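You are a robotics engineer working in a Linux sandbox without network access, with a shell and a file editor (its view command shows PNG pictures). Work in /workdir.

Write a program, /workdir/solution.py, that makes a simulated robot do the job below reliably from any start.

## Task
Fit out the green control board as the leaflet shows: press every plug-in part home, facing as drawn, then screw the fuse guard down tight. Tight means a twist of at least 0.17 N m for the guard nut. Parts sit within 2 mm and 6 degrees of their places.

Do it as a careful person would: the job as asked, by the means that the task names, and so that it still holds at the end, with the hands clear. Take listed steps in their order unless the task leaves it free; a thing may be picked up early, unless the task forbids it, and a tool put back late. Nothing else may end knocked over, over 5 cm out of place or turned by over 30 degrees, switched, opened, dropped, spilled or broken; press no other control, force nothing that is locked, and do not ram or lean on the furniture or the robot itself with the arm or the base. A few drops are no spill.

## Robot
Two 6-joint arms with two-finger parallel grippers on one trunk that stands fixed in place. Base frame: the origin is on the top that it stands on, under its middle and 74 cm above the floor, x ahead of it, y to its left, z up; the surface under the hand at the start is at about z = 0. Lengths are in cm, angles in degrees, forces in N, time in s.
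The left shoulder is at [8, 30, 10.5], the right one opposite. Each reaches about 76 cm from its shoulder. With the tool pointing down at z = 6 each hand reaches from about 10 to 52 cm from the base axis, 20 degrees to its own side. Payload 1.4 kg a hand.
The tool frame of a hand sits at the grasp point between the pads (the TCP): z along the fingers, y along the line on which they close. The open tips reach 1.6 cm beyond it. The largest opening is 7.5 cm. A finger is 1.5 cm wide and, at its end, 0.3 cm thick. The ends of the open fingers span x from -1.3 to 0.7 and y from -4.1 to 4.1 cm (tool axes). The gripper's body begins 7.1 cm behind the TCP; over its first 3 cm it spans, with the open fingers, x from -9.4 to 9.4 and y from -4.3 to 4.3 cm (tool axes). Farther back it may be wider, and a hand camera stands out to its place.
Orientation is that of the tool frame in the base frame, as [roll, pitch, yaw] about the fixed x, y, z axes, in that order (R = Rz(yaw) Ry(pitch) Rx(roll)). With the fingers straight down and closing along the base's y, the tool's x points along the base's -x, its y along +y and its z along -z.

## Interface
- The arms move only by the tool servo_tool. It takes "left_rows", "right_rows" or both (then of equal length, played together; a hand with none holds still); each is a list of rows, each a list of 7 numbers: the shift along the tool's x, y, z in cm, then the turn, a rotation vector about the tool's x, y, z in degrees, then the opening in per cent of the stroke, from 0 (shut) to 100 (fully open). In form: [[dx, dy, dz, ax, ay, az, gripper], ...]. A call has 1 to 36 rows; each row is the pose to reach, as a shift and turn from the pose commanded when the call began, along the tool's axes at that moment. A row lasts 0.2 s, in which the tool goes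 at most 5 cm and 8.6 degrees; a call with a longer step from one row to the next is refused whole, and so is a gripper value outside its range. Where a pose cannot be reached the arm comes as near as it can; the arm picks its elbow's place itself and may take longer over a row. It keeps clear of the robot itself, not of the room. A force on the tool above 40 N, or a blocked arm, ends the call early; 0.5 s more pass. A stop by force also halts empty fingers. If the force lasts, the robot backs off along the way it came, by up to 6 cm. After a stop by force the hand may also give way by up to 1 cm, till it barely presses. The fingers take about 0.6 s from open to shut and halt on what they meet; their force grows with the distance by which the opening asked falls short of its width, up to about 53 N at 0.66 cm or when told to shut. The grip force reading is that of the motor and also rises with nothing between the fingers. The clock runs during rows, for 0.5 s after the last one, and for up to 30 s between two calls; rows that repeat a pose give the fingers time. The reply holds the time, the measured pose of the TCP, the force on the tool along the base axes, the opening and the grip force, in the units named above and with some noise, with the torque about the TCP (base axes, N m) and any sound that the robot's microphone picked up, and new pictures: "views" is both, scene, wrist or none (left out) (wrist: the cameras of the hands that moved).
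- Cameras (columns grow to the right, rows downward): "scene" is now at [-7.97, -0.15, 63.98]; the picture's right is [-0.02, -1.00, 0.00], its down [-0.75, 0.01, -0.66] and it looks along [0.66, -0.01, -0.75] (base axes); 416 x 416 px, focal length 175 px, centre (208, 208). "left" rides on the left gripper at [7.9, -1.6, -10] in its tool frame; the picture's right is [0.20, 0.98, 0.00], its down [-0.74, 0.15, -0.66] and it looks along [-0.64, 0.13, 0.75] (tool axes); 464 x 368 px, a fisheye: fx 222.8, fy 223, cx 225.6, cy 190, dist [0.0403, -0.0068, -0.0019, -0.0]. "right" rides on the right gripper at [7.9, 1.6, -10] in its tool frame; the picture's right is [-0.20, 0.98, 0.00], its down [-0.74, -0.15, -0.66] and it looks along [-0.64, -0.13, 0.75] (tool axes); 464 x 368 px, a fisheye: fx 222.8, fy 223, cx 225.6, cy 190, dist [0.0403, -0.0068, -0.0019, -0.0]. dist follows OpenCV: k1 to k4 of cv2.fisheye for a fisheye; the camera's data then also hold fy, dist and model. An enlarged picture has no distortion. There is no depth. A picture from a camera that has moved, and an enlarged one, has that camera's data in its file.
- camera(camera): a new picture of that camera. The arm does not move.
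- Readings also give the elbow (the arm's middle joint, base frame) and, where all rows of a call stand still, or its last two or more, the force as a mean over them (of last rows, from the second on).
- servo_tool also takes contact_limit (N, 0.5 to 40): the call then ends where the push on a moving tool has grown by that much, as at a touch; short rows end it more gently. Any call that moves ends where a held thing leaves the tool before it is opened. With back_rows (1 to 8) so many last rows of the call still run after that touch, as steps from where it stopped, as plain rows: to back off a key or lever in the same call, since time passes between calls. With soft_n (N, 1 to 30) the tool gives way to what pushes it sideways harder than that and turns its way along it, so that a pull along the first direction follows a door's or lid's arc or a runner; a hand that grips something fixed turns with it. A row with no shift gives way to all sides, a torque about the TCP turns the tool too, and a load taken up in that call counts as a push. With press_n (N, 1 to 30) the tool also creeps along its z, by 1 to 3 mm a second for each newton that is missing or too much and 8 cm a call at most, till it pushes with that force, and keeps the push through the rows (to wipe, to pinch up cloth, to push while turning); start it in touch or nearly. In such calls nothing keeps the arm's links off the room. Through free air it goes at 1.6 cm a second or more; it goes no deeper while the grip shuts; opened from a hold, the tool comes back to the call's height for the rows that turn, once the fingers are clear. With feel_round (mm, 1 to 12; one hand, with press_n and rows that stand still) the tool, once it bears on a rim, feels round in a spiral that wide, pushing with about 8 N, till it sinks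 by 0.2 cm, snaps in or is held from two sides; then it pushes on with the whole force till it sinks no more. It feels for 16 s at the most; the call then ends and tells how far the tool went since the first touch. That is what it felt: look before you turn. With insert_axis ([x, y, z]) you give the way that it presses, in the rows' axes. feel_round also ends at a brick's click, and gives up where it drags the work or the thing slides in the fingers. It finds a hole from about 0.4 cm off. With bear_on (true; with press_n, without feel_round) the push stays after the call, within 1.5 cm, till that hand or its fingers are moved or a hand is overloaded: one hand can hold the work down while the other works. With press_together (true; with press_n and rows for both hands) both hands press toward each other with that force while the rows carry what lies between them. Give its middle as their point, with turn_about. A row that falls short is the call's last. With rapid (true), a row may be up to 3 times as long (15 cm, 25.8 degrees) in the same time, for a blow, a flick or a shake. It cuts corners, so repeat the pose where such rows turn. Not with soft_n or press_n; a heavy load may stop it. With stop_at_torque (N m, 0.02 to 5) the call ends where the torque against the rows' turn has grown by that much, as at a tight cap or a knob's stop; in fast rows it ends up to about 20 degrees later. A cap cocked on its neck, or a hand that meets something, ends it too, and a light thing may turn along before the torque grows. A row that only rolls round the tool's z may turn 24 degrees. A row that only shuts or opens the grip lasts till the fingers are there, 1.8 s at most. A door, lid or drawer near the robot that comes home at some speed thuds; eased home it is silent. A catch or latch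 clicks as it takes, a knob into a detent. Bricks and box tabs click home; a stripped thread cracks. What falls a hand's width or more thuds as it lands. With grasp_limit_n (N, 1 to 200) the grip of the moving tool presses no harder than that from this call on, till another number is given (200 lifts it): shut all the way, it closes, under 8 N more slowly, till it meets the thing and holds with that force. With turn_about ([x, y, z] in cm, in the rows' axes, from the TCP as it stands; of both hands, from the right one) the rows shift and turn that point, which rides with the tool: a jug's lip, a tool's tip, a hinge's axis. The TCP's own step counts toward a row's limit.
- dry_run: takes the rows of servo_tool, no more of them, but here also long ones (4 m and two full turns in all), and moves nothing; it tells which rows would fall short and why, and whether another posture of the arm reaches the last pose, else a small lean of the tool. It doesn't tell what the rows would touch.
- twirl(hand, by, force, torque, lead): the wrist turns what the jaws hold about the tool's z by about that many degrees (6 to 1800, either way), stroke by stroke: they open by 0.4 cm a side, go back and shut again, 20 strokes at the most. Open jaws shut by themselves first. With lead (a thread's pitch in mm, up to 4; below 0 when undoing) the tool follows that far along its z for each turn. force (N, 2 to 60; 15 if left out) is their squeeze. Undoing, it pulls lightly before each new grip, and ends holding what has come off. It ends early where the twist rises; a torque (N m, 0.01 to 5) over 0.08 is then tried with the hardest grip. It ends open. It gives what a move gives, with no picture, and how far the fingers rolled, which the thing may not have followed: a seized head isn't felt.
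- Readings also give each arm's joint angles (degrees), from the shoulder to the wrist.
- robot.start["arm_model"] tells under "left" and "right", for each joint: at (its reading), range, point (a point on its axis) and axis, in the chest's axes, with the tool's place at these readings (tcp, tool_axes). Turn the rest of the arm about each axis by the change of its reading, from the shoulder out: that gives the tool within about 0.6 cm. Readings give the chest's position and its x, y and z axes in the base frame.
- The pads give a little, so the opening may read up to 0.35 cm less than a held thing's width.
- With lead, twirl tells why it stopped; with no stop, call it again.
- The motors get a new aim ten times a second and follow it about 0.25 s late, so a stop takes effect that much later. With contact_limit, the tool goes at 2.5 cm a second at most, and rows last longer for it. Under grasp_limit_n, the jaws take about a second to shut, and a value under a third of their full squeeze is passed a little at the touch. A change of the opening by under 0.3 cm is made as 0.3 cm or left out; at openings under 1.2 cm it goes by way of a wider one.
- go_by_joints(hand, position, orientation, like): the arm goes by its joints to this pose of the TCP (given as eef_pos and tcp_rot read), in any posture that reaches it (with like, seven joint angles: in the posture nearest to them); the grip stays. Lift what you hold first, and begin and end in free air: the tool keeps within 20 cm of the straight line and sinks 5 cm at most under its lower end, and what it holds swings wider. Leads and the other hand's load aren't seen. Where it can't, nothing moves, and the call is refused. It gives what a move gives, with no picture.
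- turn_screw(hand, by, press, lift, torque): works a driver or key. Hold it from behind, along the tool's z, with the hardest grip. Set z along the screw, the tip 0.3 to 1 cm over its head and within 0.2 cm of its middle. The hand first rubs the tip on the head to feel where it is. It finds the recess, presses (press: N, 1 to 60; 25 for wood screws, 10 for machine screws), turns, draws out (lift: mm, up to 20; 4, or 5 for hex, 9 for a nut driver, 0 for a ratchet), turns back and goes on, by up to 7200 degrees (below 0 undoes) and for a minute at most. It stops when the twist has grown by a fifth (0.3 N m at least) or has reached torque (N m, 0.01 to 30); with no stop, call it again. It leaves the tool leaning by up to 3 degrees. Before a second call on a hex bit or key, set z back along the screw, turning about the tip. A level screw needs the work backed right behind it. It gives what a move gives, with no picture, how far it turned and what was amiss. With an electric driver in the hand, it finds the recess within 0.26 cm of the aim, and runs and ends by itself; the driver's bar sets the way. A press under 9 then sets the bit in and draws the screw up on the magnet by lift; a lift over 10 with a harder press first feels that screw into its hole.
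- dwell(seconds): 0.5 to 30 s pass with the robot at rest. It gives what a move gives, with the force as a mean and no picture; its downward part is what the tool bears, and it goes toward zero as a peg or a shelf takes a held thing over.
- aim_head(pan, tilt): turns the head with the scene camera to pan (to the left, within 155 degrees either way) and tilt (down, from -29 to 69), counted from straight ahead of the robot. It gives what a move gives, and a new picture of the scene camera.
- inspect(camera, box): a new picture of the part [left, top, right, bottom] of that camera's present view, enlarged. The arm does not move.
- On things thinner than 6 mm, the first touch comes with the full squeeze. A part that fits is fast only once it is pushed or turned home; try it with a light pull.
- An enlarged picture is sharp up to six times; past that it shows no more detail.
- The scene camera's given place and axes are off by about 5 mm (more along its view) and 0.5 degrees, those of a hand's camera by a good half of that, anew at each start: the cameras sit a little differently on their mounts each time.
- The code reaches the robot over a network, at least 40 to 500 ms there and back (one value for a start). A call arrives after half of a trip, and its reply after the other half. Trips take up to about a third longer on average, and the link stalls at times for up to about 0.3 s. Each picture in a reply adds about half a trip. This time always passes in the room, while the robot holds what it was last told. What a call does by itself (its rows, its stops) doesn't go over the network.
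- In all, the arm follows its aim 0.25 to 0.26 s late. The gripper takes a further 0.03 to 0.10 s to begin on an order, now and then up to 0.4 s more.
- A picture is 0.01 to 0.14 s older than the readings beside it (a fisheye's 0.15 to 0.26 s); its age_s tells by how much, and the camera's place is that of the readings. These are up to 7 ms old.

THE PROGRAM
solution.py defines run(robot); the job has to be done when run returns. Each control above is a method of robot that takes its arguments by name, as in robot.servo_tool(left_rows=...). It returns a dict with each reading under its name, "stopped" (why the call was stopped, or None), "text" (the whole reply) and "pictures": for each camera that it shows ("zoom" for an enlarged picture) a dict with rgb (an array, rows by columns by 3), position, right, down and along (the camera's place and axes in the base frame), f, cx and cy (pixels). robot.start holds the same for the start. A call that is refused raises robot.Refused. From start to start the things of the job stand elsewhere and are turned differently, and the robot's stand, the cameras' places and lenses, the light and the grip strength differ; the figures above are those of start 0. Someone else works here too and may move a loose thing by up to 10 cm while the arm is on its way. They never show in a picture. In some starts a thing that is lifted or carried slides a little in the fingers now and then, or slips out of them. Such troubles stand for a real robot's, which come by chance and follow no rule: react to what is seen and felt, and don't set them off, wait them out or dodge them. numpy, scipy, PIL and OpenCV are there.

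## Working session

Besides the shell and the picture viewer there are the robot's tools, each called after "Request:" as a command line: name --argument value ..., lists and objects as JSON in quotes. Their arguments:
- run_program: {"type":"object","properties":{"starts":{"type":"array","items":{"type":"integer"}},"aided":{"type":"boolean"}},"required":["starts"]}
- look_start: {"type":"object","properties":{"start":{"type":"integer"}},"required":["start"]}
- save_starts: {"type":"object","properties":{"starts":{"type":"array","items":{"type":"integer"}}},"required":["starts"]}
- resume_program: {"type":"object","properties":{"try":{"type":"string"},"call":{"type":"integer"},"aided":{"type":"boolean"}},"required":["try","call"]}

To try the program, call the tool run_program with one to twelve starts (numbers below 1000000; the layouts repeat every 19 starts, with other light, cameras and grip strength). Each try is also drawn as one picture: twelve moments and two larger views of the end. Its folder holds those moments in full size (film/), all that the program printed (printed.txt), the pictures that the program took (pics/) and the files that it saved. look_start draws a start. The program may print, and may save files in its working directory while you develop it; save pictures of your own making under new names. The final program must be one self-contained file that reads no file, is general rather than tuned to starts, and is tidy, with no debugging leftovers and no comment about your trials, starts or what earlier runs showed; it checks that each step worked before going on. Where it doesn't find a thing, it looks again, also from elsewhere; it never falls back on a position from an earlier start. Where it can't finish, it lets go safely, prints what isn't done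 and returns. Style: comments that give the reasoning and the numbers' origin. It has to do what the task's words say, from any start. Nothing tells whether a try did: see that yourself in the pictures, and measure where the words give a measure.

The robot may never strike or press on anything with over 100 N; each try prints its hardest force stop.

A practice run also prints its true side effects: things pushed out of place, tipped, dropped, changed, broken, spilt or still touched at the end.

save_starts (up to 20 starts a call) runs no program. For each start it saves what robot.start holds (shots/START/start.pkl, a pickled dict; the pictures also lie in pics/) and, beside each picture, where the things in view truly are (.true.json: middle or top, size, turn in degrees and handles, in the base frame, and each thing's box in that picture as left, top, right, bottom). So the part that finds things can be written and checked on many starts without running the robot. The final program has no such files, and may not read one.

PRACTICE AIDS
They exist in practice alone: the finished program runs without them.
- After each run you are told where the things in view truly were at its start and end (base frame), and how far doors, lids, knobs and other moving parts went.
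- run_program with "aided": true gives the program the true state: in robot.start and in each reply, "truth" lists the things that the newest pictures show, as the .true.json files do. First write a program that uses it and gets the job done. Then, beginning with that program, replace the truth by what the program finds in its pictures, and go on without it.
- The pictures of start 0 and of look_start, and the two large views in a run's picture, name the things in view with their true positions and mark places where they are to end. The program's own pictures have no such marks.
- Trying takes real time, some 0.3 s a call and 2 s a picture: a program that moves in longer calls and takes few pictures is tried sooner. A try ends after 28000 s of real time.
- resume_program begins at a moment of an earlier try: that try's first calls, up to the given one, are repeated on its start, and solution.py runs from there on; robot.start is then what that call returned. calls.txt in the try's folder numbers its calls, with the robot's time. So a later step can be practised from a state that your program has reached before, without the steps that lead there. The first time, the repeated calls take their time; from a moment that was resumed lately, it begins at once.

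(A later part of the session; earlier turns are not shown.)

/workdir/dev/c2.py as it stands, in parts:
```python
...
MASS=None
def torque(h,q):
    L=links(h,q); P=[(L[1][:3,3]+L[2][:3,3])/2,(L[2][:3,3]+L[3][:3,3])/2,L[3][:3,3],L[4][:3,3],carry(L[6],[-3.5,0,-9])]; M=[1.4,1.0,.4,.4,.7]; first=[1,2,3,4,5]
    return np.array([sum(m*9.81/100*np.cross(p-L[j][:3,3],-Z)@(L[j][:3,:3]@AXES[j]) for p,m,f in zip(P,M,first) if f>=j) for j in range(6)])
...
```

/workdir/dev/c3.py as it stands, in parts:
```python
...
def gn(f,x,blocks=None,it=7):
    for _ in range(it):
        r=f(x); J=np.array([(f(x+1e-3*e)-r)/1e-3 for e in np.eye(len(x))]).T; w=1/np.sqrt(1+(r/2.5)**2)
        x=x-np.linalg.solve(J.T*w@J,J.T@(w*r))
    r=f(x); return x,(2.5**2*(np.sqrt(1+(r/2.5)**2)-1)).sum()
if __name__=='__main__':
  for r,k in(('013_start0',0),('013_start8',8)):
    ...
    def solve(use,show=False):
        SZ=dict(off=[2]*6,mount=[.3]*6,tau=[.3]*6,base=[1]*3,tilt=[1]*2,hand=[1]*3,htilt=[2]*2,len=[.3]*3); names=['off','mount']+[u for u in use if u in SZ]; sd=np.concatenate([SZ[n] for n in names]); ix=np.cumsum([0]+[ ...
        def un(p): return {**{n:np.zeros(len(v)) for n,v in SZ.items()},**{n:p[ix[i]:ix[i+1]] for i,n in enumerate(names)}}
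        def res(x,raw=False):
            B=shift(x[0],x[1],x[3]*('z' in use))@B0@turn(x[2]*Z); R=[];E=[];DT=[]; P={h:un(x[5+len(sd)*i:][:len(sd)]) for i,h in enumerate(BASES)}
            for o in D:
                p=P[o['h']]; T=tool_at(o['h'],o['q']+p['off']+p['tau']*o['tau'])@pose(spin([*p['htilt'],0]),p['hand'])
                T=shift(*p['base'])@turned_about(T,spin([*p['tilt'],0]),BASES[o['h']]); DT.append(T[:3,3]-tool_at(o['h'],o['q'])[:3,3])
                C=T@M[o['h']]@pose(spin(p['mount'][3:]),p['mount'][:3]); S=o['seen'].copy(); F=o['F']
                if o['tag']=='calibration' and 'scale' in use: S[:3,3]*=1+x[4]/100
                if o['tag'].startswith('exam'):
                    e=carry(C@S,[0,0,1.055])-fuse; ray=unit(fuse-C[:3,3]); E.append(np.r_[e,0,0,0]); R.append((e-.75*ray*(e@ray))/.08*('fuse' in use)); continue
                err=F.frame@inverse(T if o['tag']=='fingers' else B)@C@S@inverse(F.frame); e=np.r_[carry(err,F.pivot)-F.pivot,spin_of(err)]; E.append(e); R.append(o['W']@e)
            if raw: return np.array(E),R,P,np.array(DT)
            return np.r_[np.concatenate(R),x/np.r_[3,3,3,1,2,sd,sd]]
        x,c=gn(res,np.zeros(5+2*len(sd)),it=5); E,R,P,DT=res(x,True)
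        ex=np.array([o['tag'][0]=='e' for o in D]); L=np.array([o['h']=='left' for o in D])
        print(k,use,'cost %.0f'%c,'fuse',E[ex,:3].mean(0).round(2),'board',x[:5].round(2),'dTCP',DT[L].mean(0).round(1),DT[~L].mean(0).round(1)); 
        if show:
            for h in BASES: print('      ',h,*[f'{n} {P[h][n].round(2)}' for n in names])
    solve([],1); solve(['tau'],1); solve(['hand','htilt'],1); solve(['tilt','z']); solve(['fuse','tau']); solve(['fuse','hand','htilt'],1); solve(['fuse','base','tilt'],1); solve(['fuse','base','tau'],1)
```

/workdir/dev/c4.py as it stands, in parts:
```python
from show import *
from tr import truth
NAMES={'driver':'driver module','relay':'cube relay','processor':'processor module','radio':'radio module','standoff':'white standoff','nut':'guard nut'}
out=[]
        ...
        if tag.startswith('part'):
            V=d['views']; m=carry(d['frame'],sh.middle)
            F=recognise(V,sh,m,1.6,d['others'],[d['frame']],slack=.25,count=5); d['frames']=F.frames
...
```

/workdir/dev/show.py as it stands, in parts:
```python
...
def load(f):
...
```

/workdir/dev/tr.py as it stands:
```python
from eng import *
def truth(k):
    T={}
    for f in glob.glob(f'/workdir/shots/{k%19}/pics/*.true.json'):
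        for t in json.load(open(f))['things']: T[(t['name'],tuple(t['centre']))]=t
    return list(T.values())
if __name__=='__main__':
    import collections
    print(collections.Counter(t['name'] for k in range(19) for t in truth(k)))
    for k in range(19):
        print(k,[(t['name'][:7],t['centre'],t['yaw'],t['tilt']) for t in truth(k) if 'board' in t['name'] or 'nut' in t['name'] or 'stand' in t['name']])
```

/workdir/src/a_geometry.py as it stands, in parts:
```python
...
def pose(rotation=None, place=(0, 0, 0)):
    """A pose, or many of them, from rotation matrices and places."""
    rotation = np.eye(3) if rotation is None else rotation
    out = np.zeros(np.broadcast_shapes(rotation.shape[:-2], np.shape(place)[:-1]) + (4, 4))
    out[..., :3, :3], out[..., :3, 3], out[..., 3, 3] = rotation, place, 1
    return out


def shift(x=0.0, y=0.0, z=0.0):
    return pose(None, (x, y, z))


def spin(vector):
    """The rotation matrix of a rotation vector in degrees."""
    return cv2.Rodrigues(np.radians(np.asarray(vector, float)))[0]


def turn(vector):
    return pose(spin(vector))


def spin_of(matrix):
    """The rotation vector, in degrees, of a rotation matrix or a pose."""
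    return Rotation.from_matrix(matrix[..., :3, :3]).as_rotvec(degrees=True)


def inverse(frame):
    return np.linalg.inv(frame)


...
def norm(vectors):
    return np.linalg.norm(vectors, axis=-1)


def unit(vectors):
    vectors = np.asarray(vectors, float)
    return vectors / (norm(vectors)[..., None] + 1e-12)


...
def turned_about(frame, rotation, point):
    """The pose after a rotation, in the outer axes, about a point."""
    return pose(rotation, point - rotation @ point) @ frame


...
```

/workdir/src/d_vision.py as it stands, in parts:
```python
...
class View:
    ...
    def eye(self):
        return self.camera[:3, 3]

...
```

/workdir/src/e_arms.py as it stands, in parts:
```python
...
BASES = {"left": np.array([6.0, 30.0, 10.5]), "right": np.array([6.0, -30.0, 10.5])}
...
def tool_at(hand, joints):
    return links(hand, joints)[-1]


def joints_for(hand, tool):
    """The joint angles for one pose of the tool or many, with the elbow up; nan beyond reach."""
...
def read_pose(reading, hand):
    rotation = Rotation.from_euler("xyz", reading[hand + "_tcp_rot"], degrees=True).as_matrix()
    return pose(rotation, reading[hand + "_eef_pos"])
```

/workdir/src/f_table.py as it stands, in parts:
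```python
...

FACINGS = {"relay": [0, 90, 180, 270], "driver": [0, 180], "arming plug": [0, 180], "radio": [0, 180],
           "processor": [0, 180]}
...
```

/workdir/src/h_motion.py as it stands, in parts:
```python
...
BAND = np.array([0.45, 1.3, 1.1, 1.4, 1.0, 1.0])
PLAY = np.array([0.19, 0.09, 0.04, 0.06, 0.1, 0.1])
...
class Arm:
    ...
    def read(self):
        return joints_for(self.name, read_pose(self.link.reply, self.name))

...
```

```bash
cd /workdir/dev && sed -i "s/V=d\['views'\]; m=/V=d['views']\n            if not V: continue\n            m=/" c4.py && python c4.py 0 2 > ../tmp/o1.txt; tail -9 ../tmp/o1.txt; cat > c5.py <<'E'
from show import *
exec(open('c3.py').read().split("if __name__")[0].split('from tr import truth')[1])
A=pickle.load(open('../tmp/c4_0.pkl','rb'))+pickle.load(open('../tmp/c4_5.pkl','rb'))
# where truth's centre lies in my part frames (z only, guessed from the resting heights)
CZ={'fuse':1.055,'driver':.45,'relay':.84,'arming plug':.9,'radio':.75,'processor':.3,'standoff':1.7,'nut':.75}
SZ=dict(off=[2]*6,mount=[.3]*6,tau=[.3]*6,base=[1]*3,tilt=[1]*2,hand=[1]*3,htilt=[2]*2,gain=[1]*6,play=[.15]*6)
def prep(k):
    D=[o for o in A if o['k']==k and o['support']>.55 and (o['truth'] is None or norm(o['pivot']-o['truth']['centre'])<3)]
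    for o in D:
        o['q']=joints_for(o['h'],o['nominal']@inverse(o['given'])); o['tau']=torque(o['h'],o['q']); o['W']=np.linalg.inv(np.linalg.cholesky(4*o['cov']+np.diag([.04]*3+[.12]*3)**2))
        o['lag']=np.clip((o['aim']-o['q'])/(.85*BAND),-1,1)
    return D
TYPES=list(CZ)
def solve(k,use,show=False,cz=None):
    D=prep(k); B0=D[0]['frame']; B0=pose(spin(np.degrees(np.arctan2(B0[1,0],B0[0,0]))*Z),[*B0[:2,3],0])
    names=['off','mount']+[u for u in use if u in SZ]; sd=np.concatenate([SZ[n] for n in names]); ix=np.cumsum([0]+[len(SZ[n]) for n in names])
    def un(p): return {**{n:np.zeros(len(v)) for n,v in SZ.items()},**{n:p[ix[i]:ix[i+1]] for i,n in enumerate(names)}}
    G={h:[o for o in D if o['h']==h] for h in BASES}; S={h:{f:np.array([o[f] for o in G[h]]) for f in('q','tau','lag','seen','frame','pivot','W')} for h in BASES}
    for h in BASES:
        s=S[h]; s['kind']=np.array([o['tag'][0] for o in G[h]]); s['tr']=np.array([o['truth']['centre'] if o['truth'] else [0,0,0] for o in G[h]])
        s['ty']=np.array([TYPES.index('fuse' if 'fuse' in o['name'] else o['name']) if o['truth'] else 0 for o in G[h]])
    def res(x,raw=False):
        B=shift(x[0],x[1],x[3]*('z' in use))@B0@turn(x[2]*Z); R=[];E={}; P={h:un(x[13+len(sd)*i:][:len(sd)]) for i,h in enumerate(BASES)}
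        for h in BASES:
            p=P[h]; s=S[h]; T=tool_at(h,s['q']+p['off']+p['tau']*s['tau']+p['gain']*s['q']/100-(PLAY+p['play'])*s['lag'])@pose(spin([*p['htilt'],0]),p['hand'])
            T=shift(*p['base'])@turned_about(np.eye(4),spin([*p['tilt'],0]),BASES[h])@T
            C=T@G[h][0]['given']@pose(spin(p['mount'][3:]),p['mount'][:3]); seen=s['seen'].copy(); c=s['kind']=='c'; pt=s['kind']=='p'
            if 'scale' in use: seen[c,:3,3]*=1+x[4]/100
            err=s['frame']@inverse(np.where(c[:,None,None],B,T))@C@seen@inverse(s['frame'])
            e=np.c_[np.einsum('nij,nj->ni',err[:,:3,:3],s['pivot'])+err[:,:3,3]-s['pivot'],spin_of(err)]
            F=C@seen; z=(np.array(list(CZ.values()))+x[5:13])[s['ty']]; d=F[:,:3,3]+F[:,:3,2]*z[:,None]-s['tr']; ray=unit(s['tr']-C[:,:3,3]); al=(d*ray).sum(1)
            R+= [np.einsum('nij,nj->ni',s['W'],e)[~pt].ravel(),((d-.8*ray*al[:,None])/.08)[pt].ravel()*('truth' in use)]
            E[h]=dict(board=e[c],part=d[pt],lat=(d-ray*al[:,None])[pt],al=al[pt],dT=T[:,:3,3]-tool_at(h,s['q'])[:,:3,3])
        if raw: return E,P
        return np.r_[np.concatenate(R),x/np.r_[3,3,3,1,2,[.3]*8,sd,sd]]
    x,c=gn(res,np.zeros(13+2*len(sd)),it=6); E,P=res(x,True)
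    print(k,use,'cost %.0f'%c,'B',x[3:5].round(2),*[f"| {h[0]} part {E[h]['part'].mean(0).round(2)} lat {np.median(norm(E[h]['lat'])):.2f} al {np.median(E[h]['al']):.2f} brot {E[h]['board'][:,3:].mean(0).round(1)}" for h in BASES])
    if show:
        for h in BASES: print('      ',h,*[f'{n} {P[h][n].round(2)}' for n in names],'dT',E[h]['dT'].mean(0).round(1))
    return x
if __name__=='__main__':
  for k in(0,2,5,12):
    solve(k,[]); solve(k,['truth']); solve(k,['truth','tau']); solve(k,['truth','hand','htilt']); solve(k,['truth','gain']); x=solve(k,['truth','base'],1); print(x[5:13].round(2)); solve(k,['truth','base','scale','z','tau'])
E
python c5.py
```

```text
2 36 relay left sup 0.84 merit 11.1 [-0.75 -0.15 -0.49] tilt 2 0 nudge 0.04
2 38 standoff right sup 0.59 merit 1.3 [-1.01  0.13  0.2 ] tilt 2 0 nudge 0.28
2 39 relay right sup 0.59 merit 8.2 [-0.9  -0.37  0.69] tilt 1 0 nudge 0.45
2 40 driver right sup 0.68 merit 3.6 [-0.97 -0.19  0.31] tilt 98 98 nudge 0.06
2 41 standoff right sup 0.57 merit 1.4 [-0.9   0.27 -0.12] tilt 10 0 nudge 0.29
2 42 radio right sup 0.89 merit 4.6 [-0.94 -0.34  0.43] tilt 90 90 nudge 0.12
2 43 relay right sup 0.44 merit 5.2 [-0.97  0.18  0.73] tilt 3 0 nudge 0.64
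2 44 nut right sup 0.78 merit 5.9 [  1.   -21.03   0.04] tilt 2 4 nudge 0.12
2 45 orange fuse right sup 0.80 merit 4.9 [-1.05 -0.35  0.31] tilt 89 90 nudge 0.11Traceback (most recent call last):
  File "/workdir/dev/c5.py", line 2, in <module>
    exec(open('c3.py').read().split("if __name__")[0].split('from tr import truth')[1])
    ~~~~^^^^^^^^^^^^^^^^^^^^^^^^^^^^^^^^^^^^^^^^^^^^^^^^^^^^^^^^^^^^^^^^^^^^^^^^^^^^^^^
  File "<string>", line 2
    exec(open('c2.py').read().split("for r,k in((")[0].split('
                                                             ^
SyntaxError: unterminated string literal (detected at line 2)
```

```bash
cd /workdir/dev && python - <<'E'
s=open('c5.py').read().split('\n')
a=open('c2.py').read(); b=open('c3.py').read()
s[1]=a[a.index('def torque'):a.index('for r,k in((')]+b[b.index('def gn'):b.index('if __name')]
open('c5.py','w').write('\n'.join(s))
E
python c5.py
```

```text
0 [] cost 75 B [0. 0.] | l part [-0.99  0.32 -0.11] lat 1.22 al -0.17 brot [0.2 0.7 0. ] | r part [-0.04  0.14  0.05] lat 0.30 al -0.04 brot [-0.4  0.4 -0. ]
0 ['truth'] cost 505 B [0. 0.] | l part [-0.55  0.01  0.08] lat 0.64 al -0.08 brot [-0.3  0.5 -0. ] | r part [-0.03 -0.1   0.19] lat 0.14 al -0.04 brot [-0.7  0.6 -0.2]
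0 ['truth', 'tau'] cost 431 B [0. 0.] | l part [-0.43 -0.05  0.14] lat 0.53 al -0.10 brot [0.2 1.1 0. ] | r part [-0.07 -0.16  0.21] lat 0.20 al -0.15 brot [-0.5  0.2 -0.2]
0 ['truth', 'hand', 'htilt'] cost 434 B [0. 0.] | l part [-0.4  -0.01  0.01] lat 0.51 al 0.02 brot [-0.2  0.4  0. ] | r part [-0.01 -0.11  0.18] lat 0.13 al -0.05 brot [-0.4  0.9  0. ]
0 ['truth', 'gain'] cost 346 B [0. 0.] | l part [-0.31 -0.18  0.17] lat 0.47 al -0.21 brot [0.6 1.1 0.2] | r part [ 0.07 -0.1   0.1 ] lat 0.12 al -0.12 brot [-0.6  0.  -0.3]
0 ['truth', 'base'] cost 100 B [0. 0.] | l part [ 0.06  0.03 -0.07] lat 0.08 al -0.01 brot [-0.1  0.6 -0.1] | r part [0.02 0.03 0.1 ] lat 0.08 al -0.14 brot [0.  0.5 0.1]
       left off [ 0.03 -0.18 -0.03  3.41 -1.63 -2.33] mount [ 0.03  0.27  0.07 -0.02 -0.08 -0.3 ] base [ 1.48  0.67 -0.67] dT [ 0.5  0.8 -0.8]
       right off [ 0.48 -0.01 -1.15  1.05 -2.3  -1.51] mount [ 0.27 -0.13 -0.29 -0.17 -0.09 -0.08] base [-0.04  0.5  -0.65] dT [ 0.2  0.3 -0. ]
[-0.42  0.06  0.1   0.03  0.36 -0.05  0.12  0.18]
0 ['truth', 'base', 'scale', 'z', 'tau'] cost 83 B [0.17 0.16] | l part [0.05 0.01 0.  ] lat 0.07 al -0.09 brot [-0.3  0.6 -0.1] | r part [0.01 0.03 0.08] lat 0.06 al -0.11 brot [0.2 0.3 0.1]
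2 [] cost 111 B [0. 0.] | l part [-0.78  0.07 -0.39] lat 0.80 al 0.17 brot [-0.2  0.6 -0.2] | r part [-0.94 -0.37  0.05] lat 0.86 al -0.30 brot [0.6 0.9 0.3]
2 ['truth'] cost 414 B [0. 0.] | l part [-0.2   0.09 -0.11] lat 0.31 al -0.01 brot [-0.3  0.6 -0.2] | r part [-0.28 -0.38  0.25] lat 0.32 al -0.26 brot [0.4 0.4 0.2]
2 ['truth', 'tau'] cost 300 B [0. 0.] | l part [-0.09  0.06 -0.1 ] lat 0.17 al 0.06 brot [ 0.2  0.7 -0.2] | r part [-0.22 -0.28  0.19] lat 0.25 al -0.32 brot [0.4 0.5 0.2]
2 ['truth', 'hand', 'htilt'] cost 358 B [0. 0.] | l part [-0.16  0.13 -0.11] lat 0.29 al 0.09 brot [-0.3  0.6 -0.1] | r part [-0.13 -0.28  0.01] lat 0.33 al 0.02 brot [0.4 0.3 0.2]
2 ['truth', 'gain'] cost 250 B [0. 0.] | l part [-0.09  0.03 -0.05] lat 0.16 al -0.02 brot [0.2 0.5 0. ] | r part [-0.04 -0.15 -0.02] lat 0.18 al 0.01 brot [0.2 0.3 0.2]
2 ['truth', 'base'] cost 171 B [0. 0.] | l part [ 0.06  0.04 -0.26] lat 0.11 al 0.29 brot [-0.   0.7 -0.2] | r part [ 0.   -0.07  0.06] lat 0.15 al -0.05 brot [0.2 1.2 0.2]
       left off [-0.52  0.75  0.26  1.32  2.14  0.9 ] mount [ 0.15  0.14 -0.41 -0.42 -0.21 -0.05] base [ 0.75 -0.44 -0.26] dT [ 0.5  0.1 -1. ]
       right off [ 0.73  0.44  1.41  0.67 -1.48 -4.4 ] mount [ 0.1   0.3  -0.21  0.41  0.01  0.06] base [1.13 0.08 0.51] dT [ 0.6 -0.3 -0.5]
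[-0.49  0.    0.14  0.    0.41 -0.15  0.1   0.  ]
2 ['truth', 'base', 'scale', 'z', 'tau'] cost 121 B [ 0.48 -0.39] | l part [ 0.01  0.03 -0.03] lat 0.06 al -0.06 brot [-0.1  0.5 -0.2] | r part [-0.01 -0.01  0.07] lat 0.10 al -0.09 brot [0.5 0.8 0.2]
5 [] cost 265 B [0. 0.] | l part [-0.78 -0.73 -0.55] lat 1.09 al 0.78 brot [-0.2 -0.4  0. ] | r part [-1.14 -0.67  0.23] lat 1.36 al -0.65 brot [-0.2 -0.1 -0.2]
5 ['truth'] cost 806 B [0. 0.] | l part [-0.13 -0.02 -0.21] lat 0.18 al 0.25 brot [-0.1 -0.1  0.1] | r part [-0.35 -0.23 -0.05] lat 0.61 al 0.02 brot [-0.7 -0.6 -0.4]
5 ['truth', 'tau'] cost 659 B [0. 0.] | l part [-0.04 -0.02  0.03] lat 0.15 al -0.14 brot [0.4 0.3 0.1] | r part [-0.23 -0.05 -0.1 ] lat 0.35 al 0.28 brot [-0.5 -0.7 -0.4]
5 ['truth', 'hand', 'htilt'] cost 649 B [0. 0.] | l part [-0.09  0.04 -0.11] lat 0.13 al 0.08 brot [-0.2  0.4 -0.1] | r part [-0.17 -0.05 -0.36] lat 0.51 al 0.56 brot [-1.  -0.5 -0.4]
5 ['truth', 'gain'] cost 533 B [0. 0.] | l part [-0.1   0.02  0.06] lat 0.15 al -0.14 brot [0.7 0.2 0.2] | r part [-0.1   0.09 -0.21] lat 0.39 al 0.34 brot [-0.9  0.1 -0.4]
5 ['truth', 'base'] cost 360 B [0. 0.] | l part [ 0.02 -0.07 -0.24] lat 0.09 al 0.28 brot [-0.3  0.1 -0.1] | r part [-0.01 -0.05  0.05] lat 0.17 al -0.01 brot [-0.4  0.6 -0.1]
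       left off [-0.06  0.35  1.17  0.2  -0.04 -1.66] mount [-0.15 -0.11 -0.47 -0.66 -0.13 -0.13] base [0.49 0.12 0.04] dT [ 0.2  0.4 -0.8]
       right off [ 0.27  0.09  1.91  2.96 -0.49  2.58] mount [-0.25  0.01 -0.13 -0.16  0.05 -0.25] base [ 2.18 -0.36  0.31] dT [ 1.  -1.2 -0.9]
[-0.43 -0.08  0.23  0.   -0.01  0.09  0.34  0.39]
5 ['truth', 'base', 'scale', 'z', 'tau'] cost 300 B [0.1 0.1] | l part [ 0.05 -0.02 -0.02] lat 0.10 al 0.03 brot [-0.1  0.2 -0. ] | r part [-0.04 -0.03  0.07] lat 0.14 al 0.01 brot [ 0.   0.1 -0.1]
12 [] cost 91 B [0. 0.] | l part [-0.48 -0.31 -0.05] lat 0.64 al -0.05 brot [0.  0.3 0.1] | r part [-0.05  0.02  0.33] lat 0.90 al -0.34 brot [0.1 0.7 0. ]
12 ['truth'] cost 406 B [0. 0.] | l part [-0.19 -0.08 -0.04] lat 0.28 al 0.10 brot [0.2 0.2 0.1] | r part [-0.21  0.22 -0.02] lat 0.60 al 0.12 brot [-0.1  1.1 -0. ]
12 ['truth', 'tau'] cost 329 B [0. 0.] | l part [-0.12 -0.06  0.09] lat 0.22 al -0.05 brot [0.3 0.2 0.1] | r part [-0.3   0.15 -0.1 ] lat 0.52 al 0.15 brot [ 0.2 -0.   0.1]
12 ['truth', 'hand', 'htilt'] cost 350 B [0. 0.] | l part [-0.11 -0.06  0.  ] lat 0.23 al 0.05 brot [0.2 0.2 0.1] | r part [-0.17  0.27 -0.13] lat 0.68 al 0.30 brot [0.  1.  0.1]
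12 ['truth', 'gain'] cost 318 B [0. 0.] | l part [-0.08 -0.03  0.01] lat 0.21 al 0.06 brot [0.2 0.2 0.1] | r part [-0.25  0.14 -0.18] lat 0.52 al 0.16 brot [ 0.2 -0.   0. ]
12 ['truth', 'base'] cost 150 B [0. 0.] | l part [ 0.07 -0.01 -0.14] lat 0.08 al 0.24 brot [-0.1  0.4 -0.1] | r part [-0.06 -0.02  0.02] lat 0.15 al -0.18 brot [0.4 1.2 0.2]
       left off [-0.92  0.94 -0.23  0.48  2.56 -3.13] mount [-0.09 -0.02  0.44 -0.26 -0.08 -0.01] base [ 0.29  0.1  -0.12] dT [ 0.3  0.1 -0.8]
       right off [-0.2   0.71  0.07  1.86  1.34  3.63] mount [-0.08  0.17 -0.74  0.28 -0.    0.  ] base [ 1.05 -0.67 -0.12] dT [ 0.5 -0.8 -0.5]
[-0.34  0.11 -0.08 -0.18  0.   -0.05  0.38 -0.18]
12 ['truth', 'base', 'scale', 'z', 'tau'] cost 122 B [-0.16  0.39] | l part [ 0.07  0.   -0.1 ] lat 0.05 al 0.21 brot [-0.1  0.4 -0.1] | r part [-0.06 -0.05 -0.03] lat 0.10 al -0.16 brot [0.5 0.6 0.2]
```

```bash
cd /workdir/dev && cat > c6.py <<'E'
from c5 import *
import c5
CZ.update({'fuse':.645,'driver':.5,'relay':.84,'arming plug':.9,'radio':1.06,'processor':.3})
SZ['base']=[2]*3
for k in(0,2,5,12):
    st=pickle.load(open(f'/workdir/shots/{k}/start.pkl','rb'))
    for use in (['truth','base'],['truth','base','tau'],['truth','base','tau','play']):
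        x=solve(k,use); n=(len(x)-13)//2
        for i,h in enumerate(BASES):
            p=x[13+n*i:][:n]; q0=joints_for(h,read_pose(st,h)); tau=p[15:21] if 'tau' in use else np.zeros(6)
            print('     ',h[0],'off',p[:6].round(1),'base',p[12:15].round(2),'dT0',(tool_at(h,q0+p[:6]+tau*torque(h,q0))[:3,3]+p[12:15]-tool_at(h,q0)[:3,3]).round(2),'tau',tau.round(2),'play',(PLAY+p[21:27]).round(2) if 'play' in use else '')
print(q0,torque(h,q0))
E
python c6.py
```

```text
0 ['truth', 'base'] cost 97 B [0. 0.] | l part [ 0.06  0.03 -0.07] lat 0.08 al -0.01 brot [-0.1  0.6 -0.1] | r part [0.02 0.03 0.1 ] lat 0.08 al -0.14 brot [0.  0.5 0.1]
      l off [ 0.  -0.2 -0.   3.4 -1.6 -2.3] base [ 1.48  0.67 -0.68] dT0 [ 0.07  0.05 -0.23] tau [0. 0. 0. 0. 0. 0.] play 
      r off [ 0.5 -0.  -1.2  1.1 -2.3 -1.5] base [-0.04  0.51 -0.67] dT0 [-0.04  0.   -0.14] tau [0. 0. 0. 0. 0. 0.] play 
0 ['truth', 'base', 'tau'] cost 84 B [0. 0.] | l part [ 0.07  0.03 -0.09] lat 0.07 al 0.00 brot [-0.2  0.6 -0.1] | r part [0.03 0.06 0.01] lat 0.08 al -0.05 brot [0.3 0.2 0.1]
      l off [ 0.  -0.7  0.7  3.3 -1.6 -2.4] base [ 1.56  0.64 -0.69] dT0 [ 0.06  0.03 -0.24] tau [ 0.    0.04 -0.08  0.16  0.32  0.03] play 
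      r off [ 0.5 -1.   0.1  0.2 -2.3 -1.7] base [ 0.05  0.53 -0.48] dT0 [ 0.02  0.05 -0.2 ] tau [ 0.    0.07 -0.05  0.44 -0.13  0.01] play 
0 ['truth', 'base', 'tau', 'play'] cost 71 B [0. 0.] | l part [ 0.07  0.02 -0.08] lat 0.06 al -0.02 brot [-0.2  0.6 -0.1] | r part [ 0.04  0.06 -0.01] lat 0.08 al 0.01 brot [0.2 0.2 0.1]
      l off [ 0.  -0.7  0.2  3.6 -1.6 -2.4] base [ 1.6   0.62 -0.75] dT0 [ 0.07  0.   -0.21] tau [ 0.    0.04 -0.04  0.06  0.25  0.02] play [0.26 0.12 0.06 0.14 0.16 0.2 ]
      r off [ 0.6 -0.8  0.1  0.9 -2.4 -1.6] base [ 0.08  0.56 -0.75] dT0 [ 0.    0.07 -0.34] tau [ 0.    0.09 -0.18  0.36 -0.08  0.01] play [0.13 0.42 0.07 0.15 0.14 0.12]
2 ['truth', 'base'] cost 168 B [0. 0.] | l part [ 0.06  0.04 -0.26] lat 0.12 al 0.30 brot [-0.   0.7 -0.2] | r part [ 0.   -0.07  0.07] lat 0.15 al -0.05 brot [0.2 1.2 0.2]
      l off [-0.5  0.7  0.3  1.3  2.1  0.9] base [ 0.75 -0.44 -0.26] dT0 [ 0.11 -0.05 -0.66] tau [0. 0. 0. 0. 0. 0.] play 
      r off [ 0.7  0.4  1.4  0.6 -1.5 -4.4] base [1.13 0.08 0.52] dT0 [ 0.32 -0.27 -0.17] tau [0. 0. 0. 0. 0. 0.] play 
2 ['truth', 'base', 'tau'] cost 136 B [0. 0.] | l part [ 0.04  0.03 -0.16] lat 0.07 al 0.16 brot [ 0.1  0.7 -0.2] | r part [-0.01 -0.04  0.02] lat 0.10 al 0.02 brot [0.6 0.7 0.3]
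      l off [-0.5  0.7 -0.4  1.7  2.2  1. ] base [ 0.67 -0.45 -0.36] dT0 [ 0.1  -0.02 -0.48] tau [ 0.   -0.02  0.04  0.65  0.96  0.05] play 
      r off [ 0.5 -0.5  1.   0.9 -1.4 -4.7] base [1.11 0.23 0.23] dT0 [ 0.26 -0.24 -0.25] tau [0.   0.08 0.06 0.3  0.01 0.01] play 
2 ['truth', 'base', 'tau', 'play'] cost 113 B [0. 0.] | l part [ 0.02  0.03 -0.13] lat 0.07 al 0.11 brot [ 0.1  0.7 -0.1] | r part [ 0.02 -0.01 -0.04] lat 0.13 al 0.09 brot [0.5 0.7 0.2]
      l off [-0.6  1.  -1.5  2.1  2.2  0.9] base [ 0.67 -0.42 -0.51] dT0 [ 0.1  -0.02 -0.42] tau [ 0.   -0.05  0.16  0.6   0.64  0.02] play [ 0.22 -0.17 -0.06  0.11  0.21  0.3 ]
      r off [ 0.4 -0.4  0.6  1.4 -1.3 -4.7] base [1.12 0.31 0.09] dT0 [ 0.24 -0.23 -0.31] tau [ 0.    0.1   0.06  0.15 -0.32 -0.  ] play [0.06 0.12 0.02 0.08 0.16 0.22]
5 ['truth', 'base'] cost 358 B [0. 0.] | l part [ 0.02 -0.07 -0.24] lat 0.08 al 0.28 brot [-0.3  0.1 -0.1] | r part [-0.01 -0.05  0.05] lat 0.18 al -0.01 brot [-0.4  0.6 -0.1]
      l off [-0.   0.3  1.2  0.2 -0.  -1.6] base [0.48 0.12 0.03] dT0 [-0.1  -0.04 -0.55] tau [0. 0. 0. 0. 0. 0.] play 
      r off [ 0.3  0.1  1.9  2.9 -0.5  2.6] base [ 2.18 -0.36  0.33] dT0 [ 0.22 -0.17 -0.12] tau [0. 0. 0. 0. 0. 0.] play 
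5 ['truth', 'base', 'tau'] cost 299 B [0. 0.] | l part [ 0.05 -0.03 -0.07] lat 0.09 al 0.07 brot [-0.1  0.2 -0. ] | r part [-0.03 -0.02  0.03] lat 0.14 al 0.02 brot [ 0.   0.1 -0.1]
      l off [ 0.1  1.1 -1.9  0.9  0.  -1.4] base [ 0.24  0.19 -0.13] dT0 [-0.08  0.13 -0.35] tau [ 0.   -0.06  0.38  0.27  0.7   0.07] play 
      r off [ 0.1 -1.7 -0.2  3.8 -0.4  2.5] base [ 2.21 -0.17 -0.25] dT0 [ 0.03 -0.05 -0.08] tau [0.   0.14 0.35 0.14 0.16 0.04] play 
5 ['truth', 'base', 'tau', 'play'] cost 212 B [0. 0.] | l part [ 0.06 -0.01  0.04] lat 0.10 al -0.08 brot [0.  0.3 0. ] | r part [-0.01 -0.01 -0.  ] lat 0.13 al 0.05 brot [0.  0.3 0. ]
      l off [-0.1  0.9 -2.3  1.6  0.2 -1.8] base [ 0.39  0.13 -0.32] dT0 [-0.06  0.02 -0.18] tau [ 0.   -0.07  0.37  0.37  0.26  0.05] play [ 0.06 -0.15 -0.02  0.24  0.47  0.86]
      r off [ 0.1 -1.2  0.5  4.4 -0.3  2.5] base [ 2.17 -0.17 -0.37] dT0 [ 0.01 -0.05 -0.15] tau [0.   0.11 0.07 0.08 0.22 0.04] play [0.09 0.19 0.08 0.32 0.   0.27]
12 ['truth', 'base'] cost 149 B [0. 0.] | l part [ 0.07 -0.01 -0.14] lat 0.08 al 0.24 brot [-0.1  0.4 -0.1] | r part [-0.06 -0.02  0.02] lat 0.15 al -0.18 brot [0.4 1.2 0.2]
      l off [-0.9  0.9 -0.2  0.5  2.6 -3.1] base [ 0.29  0.1  -0.12] dT0 [ 0.2   0.06 -0.53] tau [0. 0. 0. 0. 0. 0.] play 
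      r off [-0.2  0.7  0.1  1.9  1.3  3.6] base [ 1.05 -0.67 -0.13] dT0 [ 0.28 -0.13 -0.34] tau [0. 0. 0. 0. 0. 0.] play 
12 ['truth', 'base', 'tau'] cost 122 B [0. 0.] | l part [ 0.07 -0.   -0.09] lat 0.06 al 0.20 brot [-0.2  0.4 -0.1] | r part [-0.05 -0.03 -0.03] lat 0.12 al -0.14 brot [0.5 0.6 0.2]
      l off [-0.8  0.4 -1.   0.8  2.6 -3.2] base [ 0.27  0.03 -0.36] dT0 [ 0.09  0.04 -0.51] tau [0.   0.02 0.14 0.05 0.3  0.08] play 
      r off [-0.3 -0.7 -0.3  1.5  1.3  3.3] base [ 1.09 -0.54 -0.09] dT0 [ 0.18 -0.06 -0.38] tau [ 0.    0.12  0.21  0.24 -0.2   0.01] play 
12 ['truth', 'base', 'tau', 'play'] cost 104 B [0. 0.] | l part [ 0.06 -0.   -0.06] lat 0.07 al 0.15 brot [-0.1  0.4 -0.1] | r part [-0.05  0.01 -0.02] lat 0.10 al -0.09 brot [0.4 0.7 0.2]
      l off [-0.9  0.1 -0.7  1.   2.7 -3.4] base [ 0.3   0.03 -0.5 ] dT0 [ 0.07  0.03 -0.48] tau [0.   0.03 0.06 0.14 0.14 0.05] play [0.19 0.18 0.01 0.12 0.2  0.3 ]
      r off [-0.2 -0.6 -0.4  1.7  1.4  3.2] base [ 1.15 -0.49 -0.1 ] dT0 [ 0.22  0.02 -0.32] tau [ 0.    0.11  0.22  0.25 -0.28  0.02] play [0.23 0.   0.09 0.08 0.24 0.18]
[ 0.534 25.583 60.167 94.933  1.21   0.834] [ 0.     8.436  4.857 -0.078 -0.012 -0.001]
```

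```bash
cd /workdir/dev && cat > c7.py <<'E'
from c5 import *
CZ.update({'fuse':.645,'driver':.5,'relay':.84,'arming plug':.9,'radio':1.06,'processor':.3,'standoff':1.7,'nut':.75})
def solve(k,FLEX,fsd,psd,res_mean,use_truth=0,pm=PLAY,rsd=.12):
    D=prep(k); B0=D[0]['frame']; B0=pose(spin(np.degrees(np.arctan2(B0[1,0],B0[0,0]))*Z),[*B0[:2,3],0]); st=pickle.load(open(f'/workdir/shots/{k}/start.pkl','rb'))
    sd=np.r_[[.6,.8,.9,2,2,2.5],[.3]*6,np.array(fsd)+1e-4,np.array(psd)+1e-4,[rsd]*3]
    G={h:[o for o in D if o['h']==h] for h in BASES}; S={h:{f:np.array([o[f] for o in G[h]]) for f in('q','tau','lag','seen','frame','pivot','W')} for h in BASES}
    for h in BASES:
        s=S[h]; s['kind']=np.array([o['tag'][0] for o in G[h]]); s['tr']=np.array([o['truth']['centre'] if o['truth'] else [0,0,0] for o in G[h]]); s['q0']=joints_for(h,read_pose(st,h))
        s['ty']=np.array([TYPES.index('fuse' if 'fuse' in o['name'] else o['name']) if o['truth'] else 0 for o in G[h]])
    def res(x,raw=False):
        B=shift(x[0],x[1],0)@B0@turn(x[2]*Z); R=[];E={}
        for i,h in enumerate(BASES):
            p=x[3+27*i:][:27]; s=S[h]; T=tool_at(h,s['q']+p[:6]+(FLEX+p[12:18])*s['tau']-(pm+p[18:24])*s['lag'])
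            T=shift(*(res_mean+p[24:27]+tool_at(h,s['q0'])[:3,3]-tool_at(h,s['q0']+p[:6])[:3,3]))@T
            C=T@G[h][0]['given']@pose(spin(p[9:12]),p[6:9]); seen=s['seen']; c=s['kind']=='c'; pt=s['kind']=='p'
            err=s['frame']@inverse(np.where(c[:,None,None],B,T))@C@seen@inverse(s['frame'])
            e=np.c_[np.einsum('nij,nj->ni',err[:,:3,:3],s['pivot'])+err[:,:3,3]-s['pivot'],spin_of(err)]
            F=C@seen; z=np.array(list(CZ.values()))[s['ty']]; d=F[:,:3,3]+F[:,:3,2]*z[:,None]-s['tr']; ray=unit(s['tr']-C[:,:3,3]); al=(d*ray).sum(1)
            R+= [np.einsum('nij,nj->ni',s['W'],e)[~pt].ravel(),((d-.8*ray*al[:,None])/.08)[pt].ravel()*use_truth]
            E[h]=dict(part=d[pt],lat=(d-ray*al[:,None])[pt],al=al[pt])
        if raw: return E
        return np.r_[np.concatenate(R),x/np.r_[3,3,3,sd,sd]]
    x,c=gn(res,np.zeros(3+54),it=4); E=res(x,True); return x,c,E
def ev(name,*a,**k):
    out=[solve(s,*a,**k) for s in(0,2,5,12)]
    print(name,'cost',[round(o[1]) for o in out],'lat',np.round([np.median(norm(o[2][h]['lat'])) for o in out for h in BASES],2),'mean',np.mean([o[2][h]['part'].mean(0) for o in out for h in BASES],0).round(2))
    return np.array([o[0][3:].reshape(2,27) for o in out]).reshape(-1,27)
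z=np.zeros(6); F=np.array([0,.04,.09,.25,.2,0]); PS=[.1,.1,.1,.15,.15,.3]
ev('comp',z,z,z,np.array([.08,0,-.33])); ev('flex',F,z,z,np.zeros(3)); ev('flex+play',F,z,PS,np.zeros(3)); ev('flexfit+play',F,F/2,PS,np.zeros(3))
P=ev('truth',F,F,PS,np.zeros(3),use_truth=1); print(P.round(2)[:,12:]); print(P.mean(0).round(2),P.std(0).round(2),sep='\n')
E
python c7.py
```

```text
comp cost [66, 112, 277, 90] lat [0.14 0.31 0.37 0.27 0.37 0.32 0.16 0.34] mean [ 0.11  0.08 -0.07]
flex cost [64, 105, 268, 88] lat [0.26 0.22 0.49 0.29 0.32 0.24 0.34 0.34] mean [-0.17  0.05 -0.12]
flex+play cost [55, 82, 163, 68] lat [0.27 0.23 0.5  0.26 0.34 0.28 0.36 0.42] mean [-0.12  0.1  -0.07]
flexfit+play cost [51, 78, 152, 67] lat [0.18 0.28 0.46 0.25 0.33 0.28 0.33 0.42] mean [-0.08  0.08 -0.08]
truth cost [83, 128, 232, 115] lat [0.07 0.08 0.06 0.12 0.13 0.15 0.09 0.11] mean [ 0.02  0.01 -0.04]
[[ 0.   -0.   -0.09 -0.19  0.11  0.    0.04  0.02  0.01  0.08  0.04  0.1   0.05  0.03 -0.04]
 [ 0.    0.02 -0.11  0.11 -0.13  0.   -0.02  0.2   0.08  0.06  0.02  0.04 -0.05  0.05  0.06]
 [ 0.   -0.03 -0.01  0.53  0.36  0.    0.04 -0.14 -0.09  0.02  0.14  0.28  0.24 -0.03 -0.2 ]
 [ 0.    0.04 -0.13 -0.11 -0.18 -0.   -0.12  0.01 -0.01  0.02  0.03  0.16  0.15 -0.19  0.05]
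 [ 0.   -0.1   0.07  0.39  0.23  0.   -0.15 -0.14  0.04  0.24  0.34  0.85  0.09  0.01 -0.15]
 [ 0.    0.02 -0.11 -0.14  0.03  0.   -0.1   0.05  0.08  0.32 -0.11  0.28 -0.01 -0.07  0.16]
 [ 0.    0.01 -0.04  0.07  0.07  0.   -0.01  0.1  -0.03  0.06  0.07  0.25  0.12  0.06 -0.09]
 [ 0.    0.06 -0.13  0.12 -0.19  0.    0.05 -0.06  0.07  0.03  0.14  0.11  0.14  0.05  0.07]]
[-0.02 -0.27 -0.01  2.    0.08 -0.83 -0.    0.08 -0.19 -0.06 -0.03 -0.09  0.    0.   -0.07  0.1   0.04  0.   -0.03  0.    0.02  0.1   0.08  0.26  0.09 -0.01 -0.02]
[0.43 0.47 0.78 1.2  1.73 2.66 0.16 0.16 0.33 0.26 0.07 0.12 0.   0.05 0.07 0.24 0.19 0.   0.07 0.11 0.06 0.1  0.12 0.24 0.09 0.08 0.12]
```

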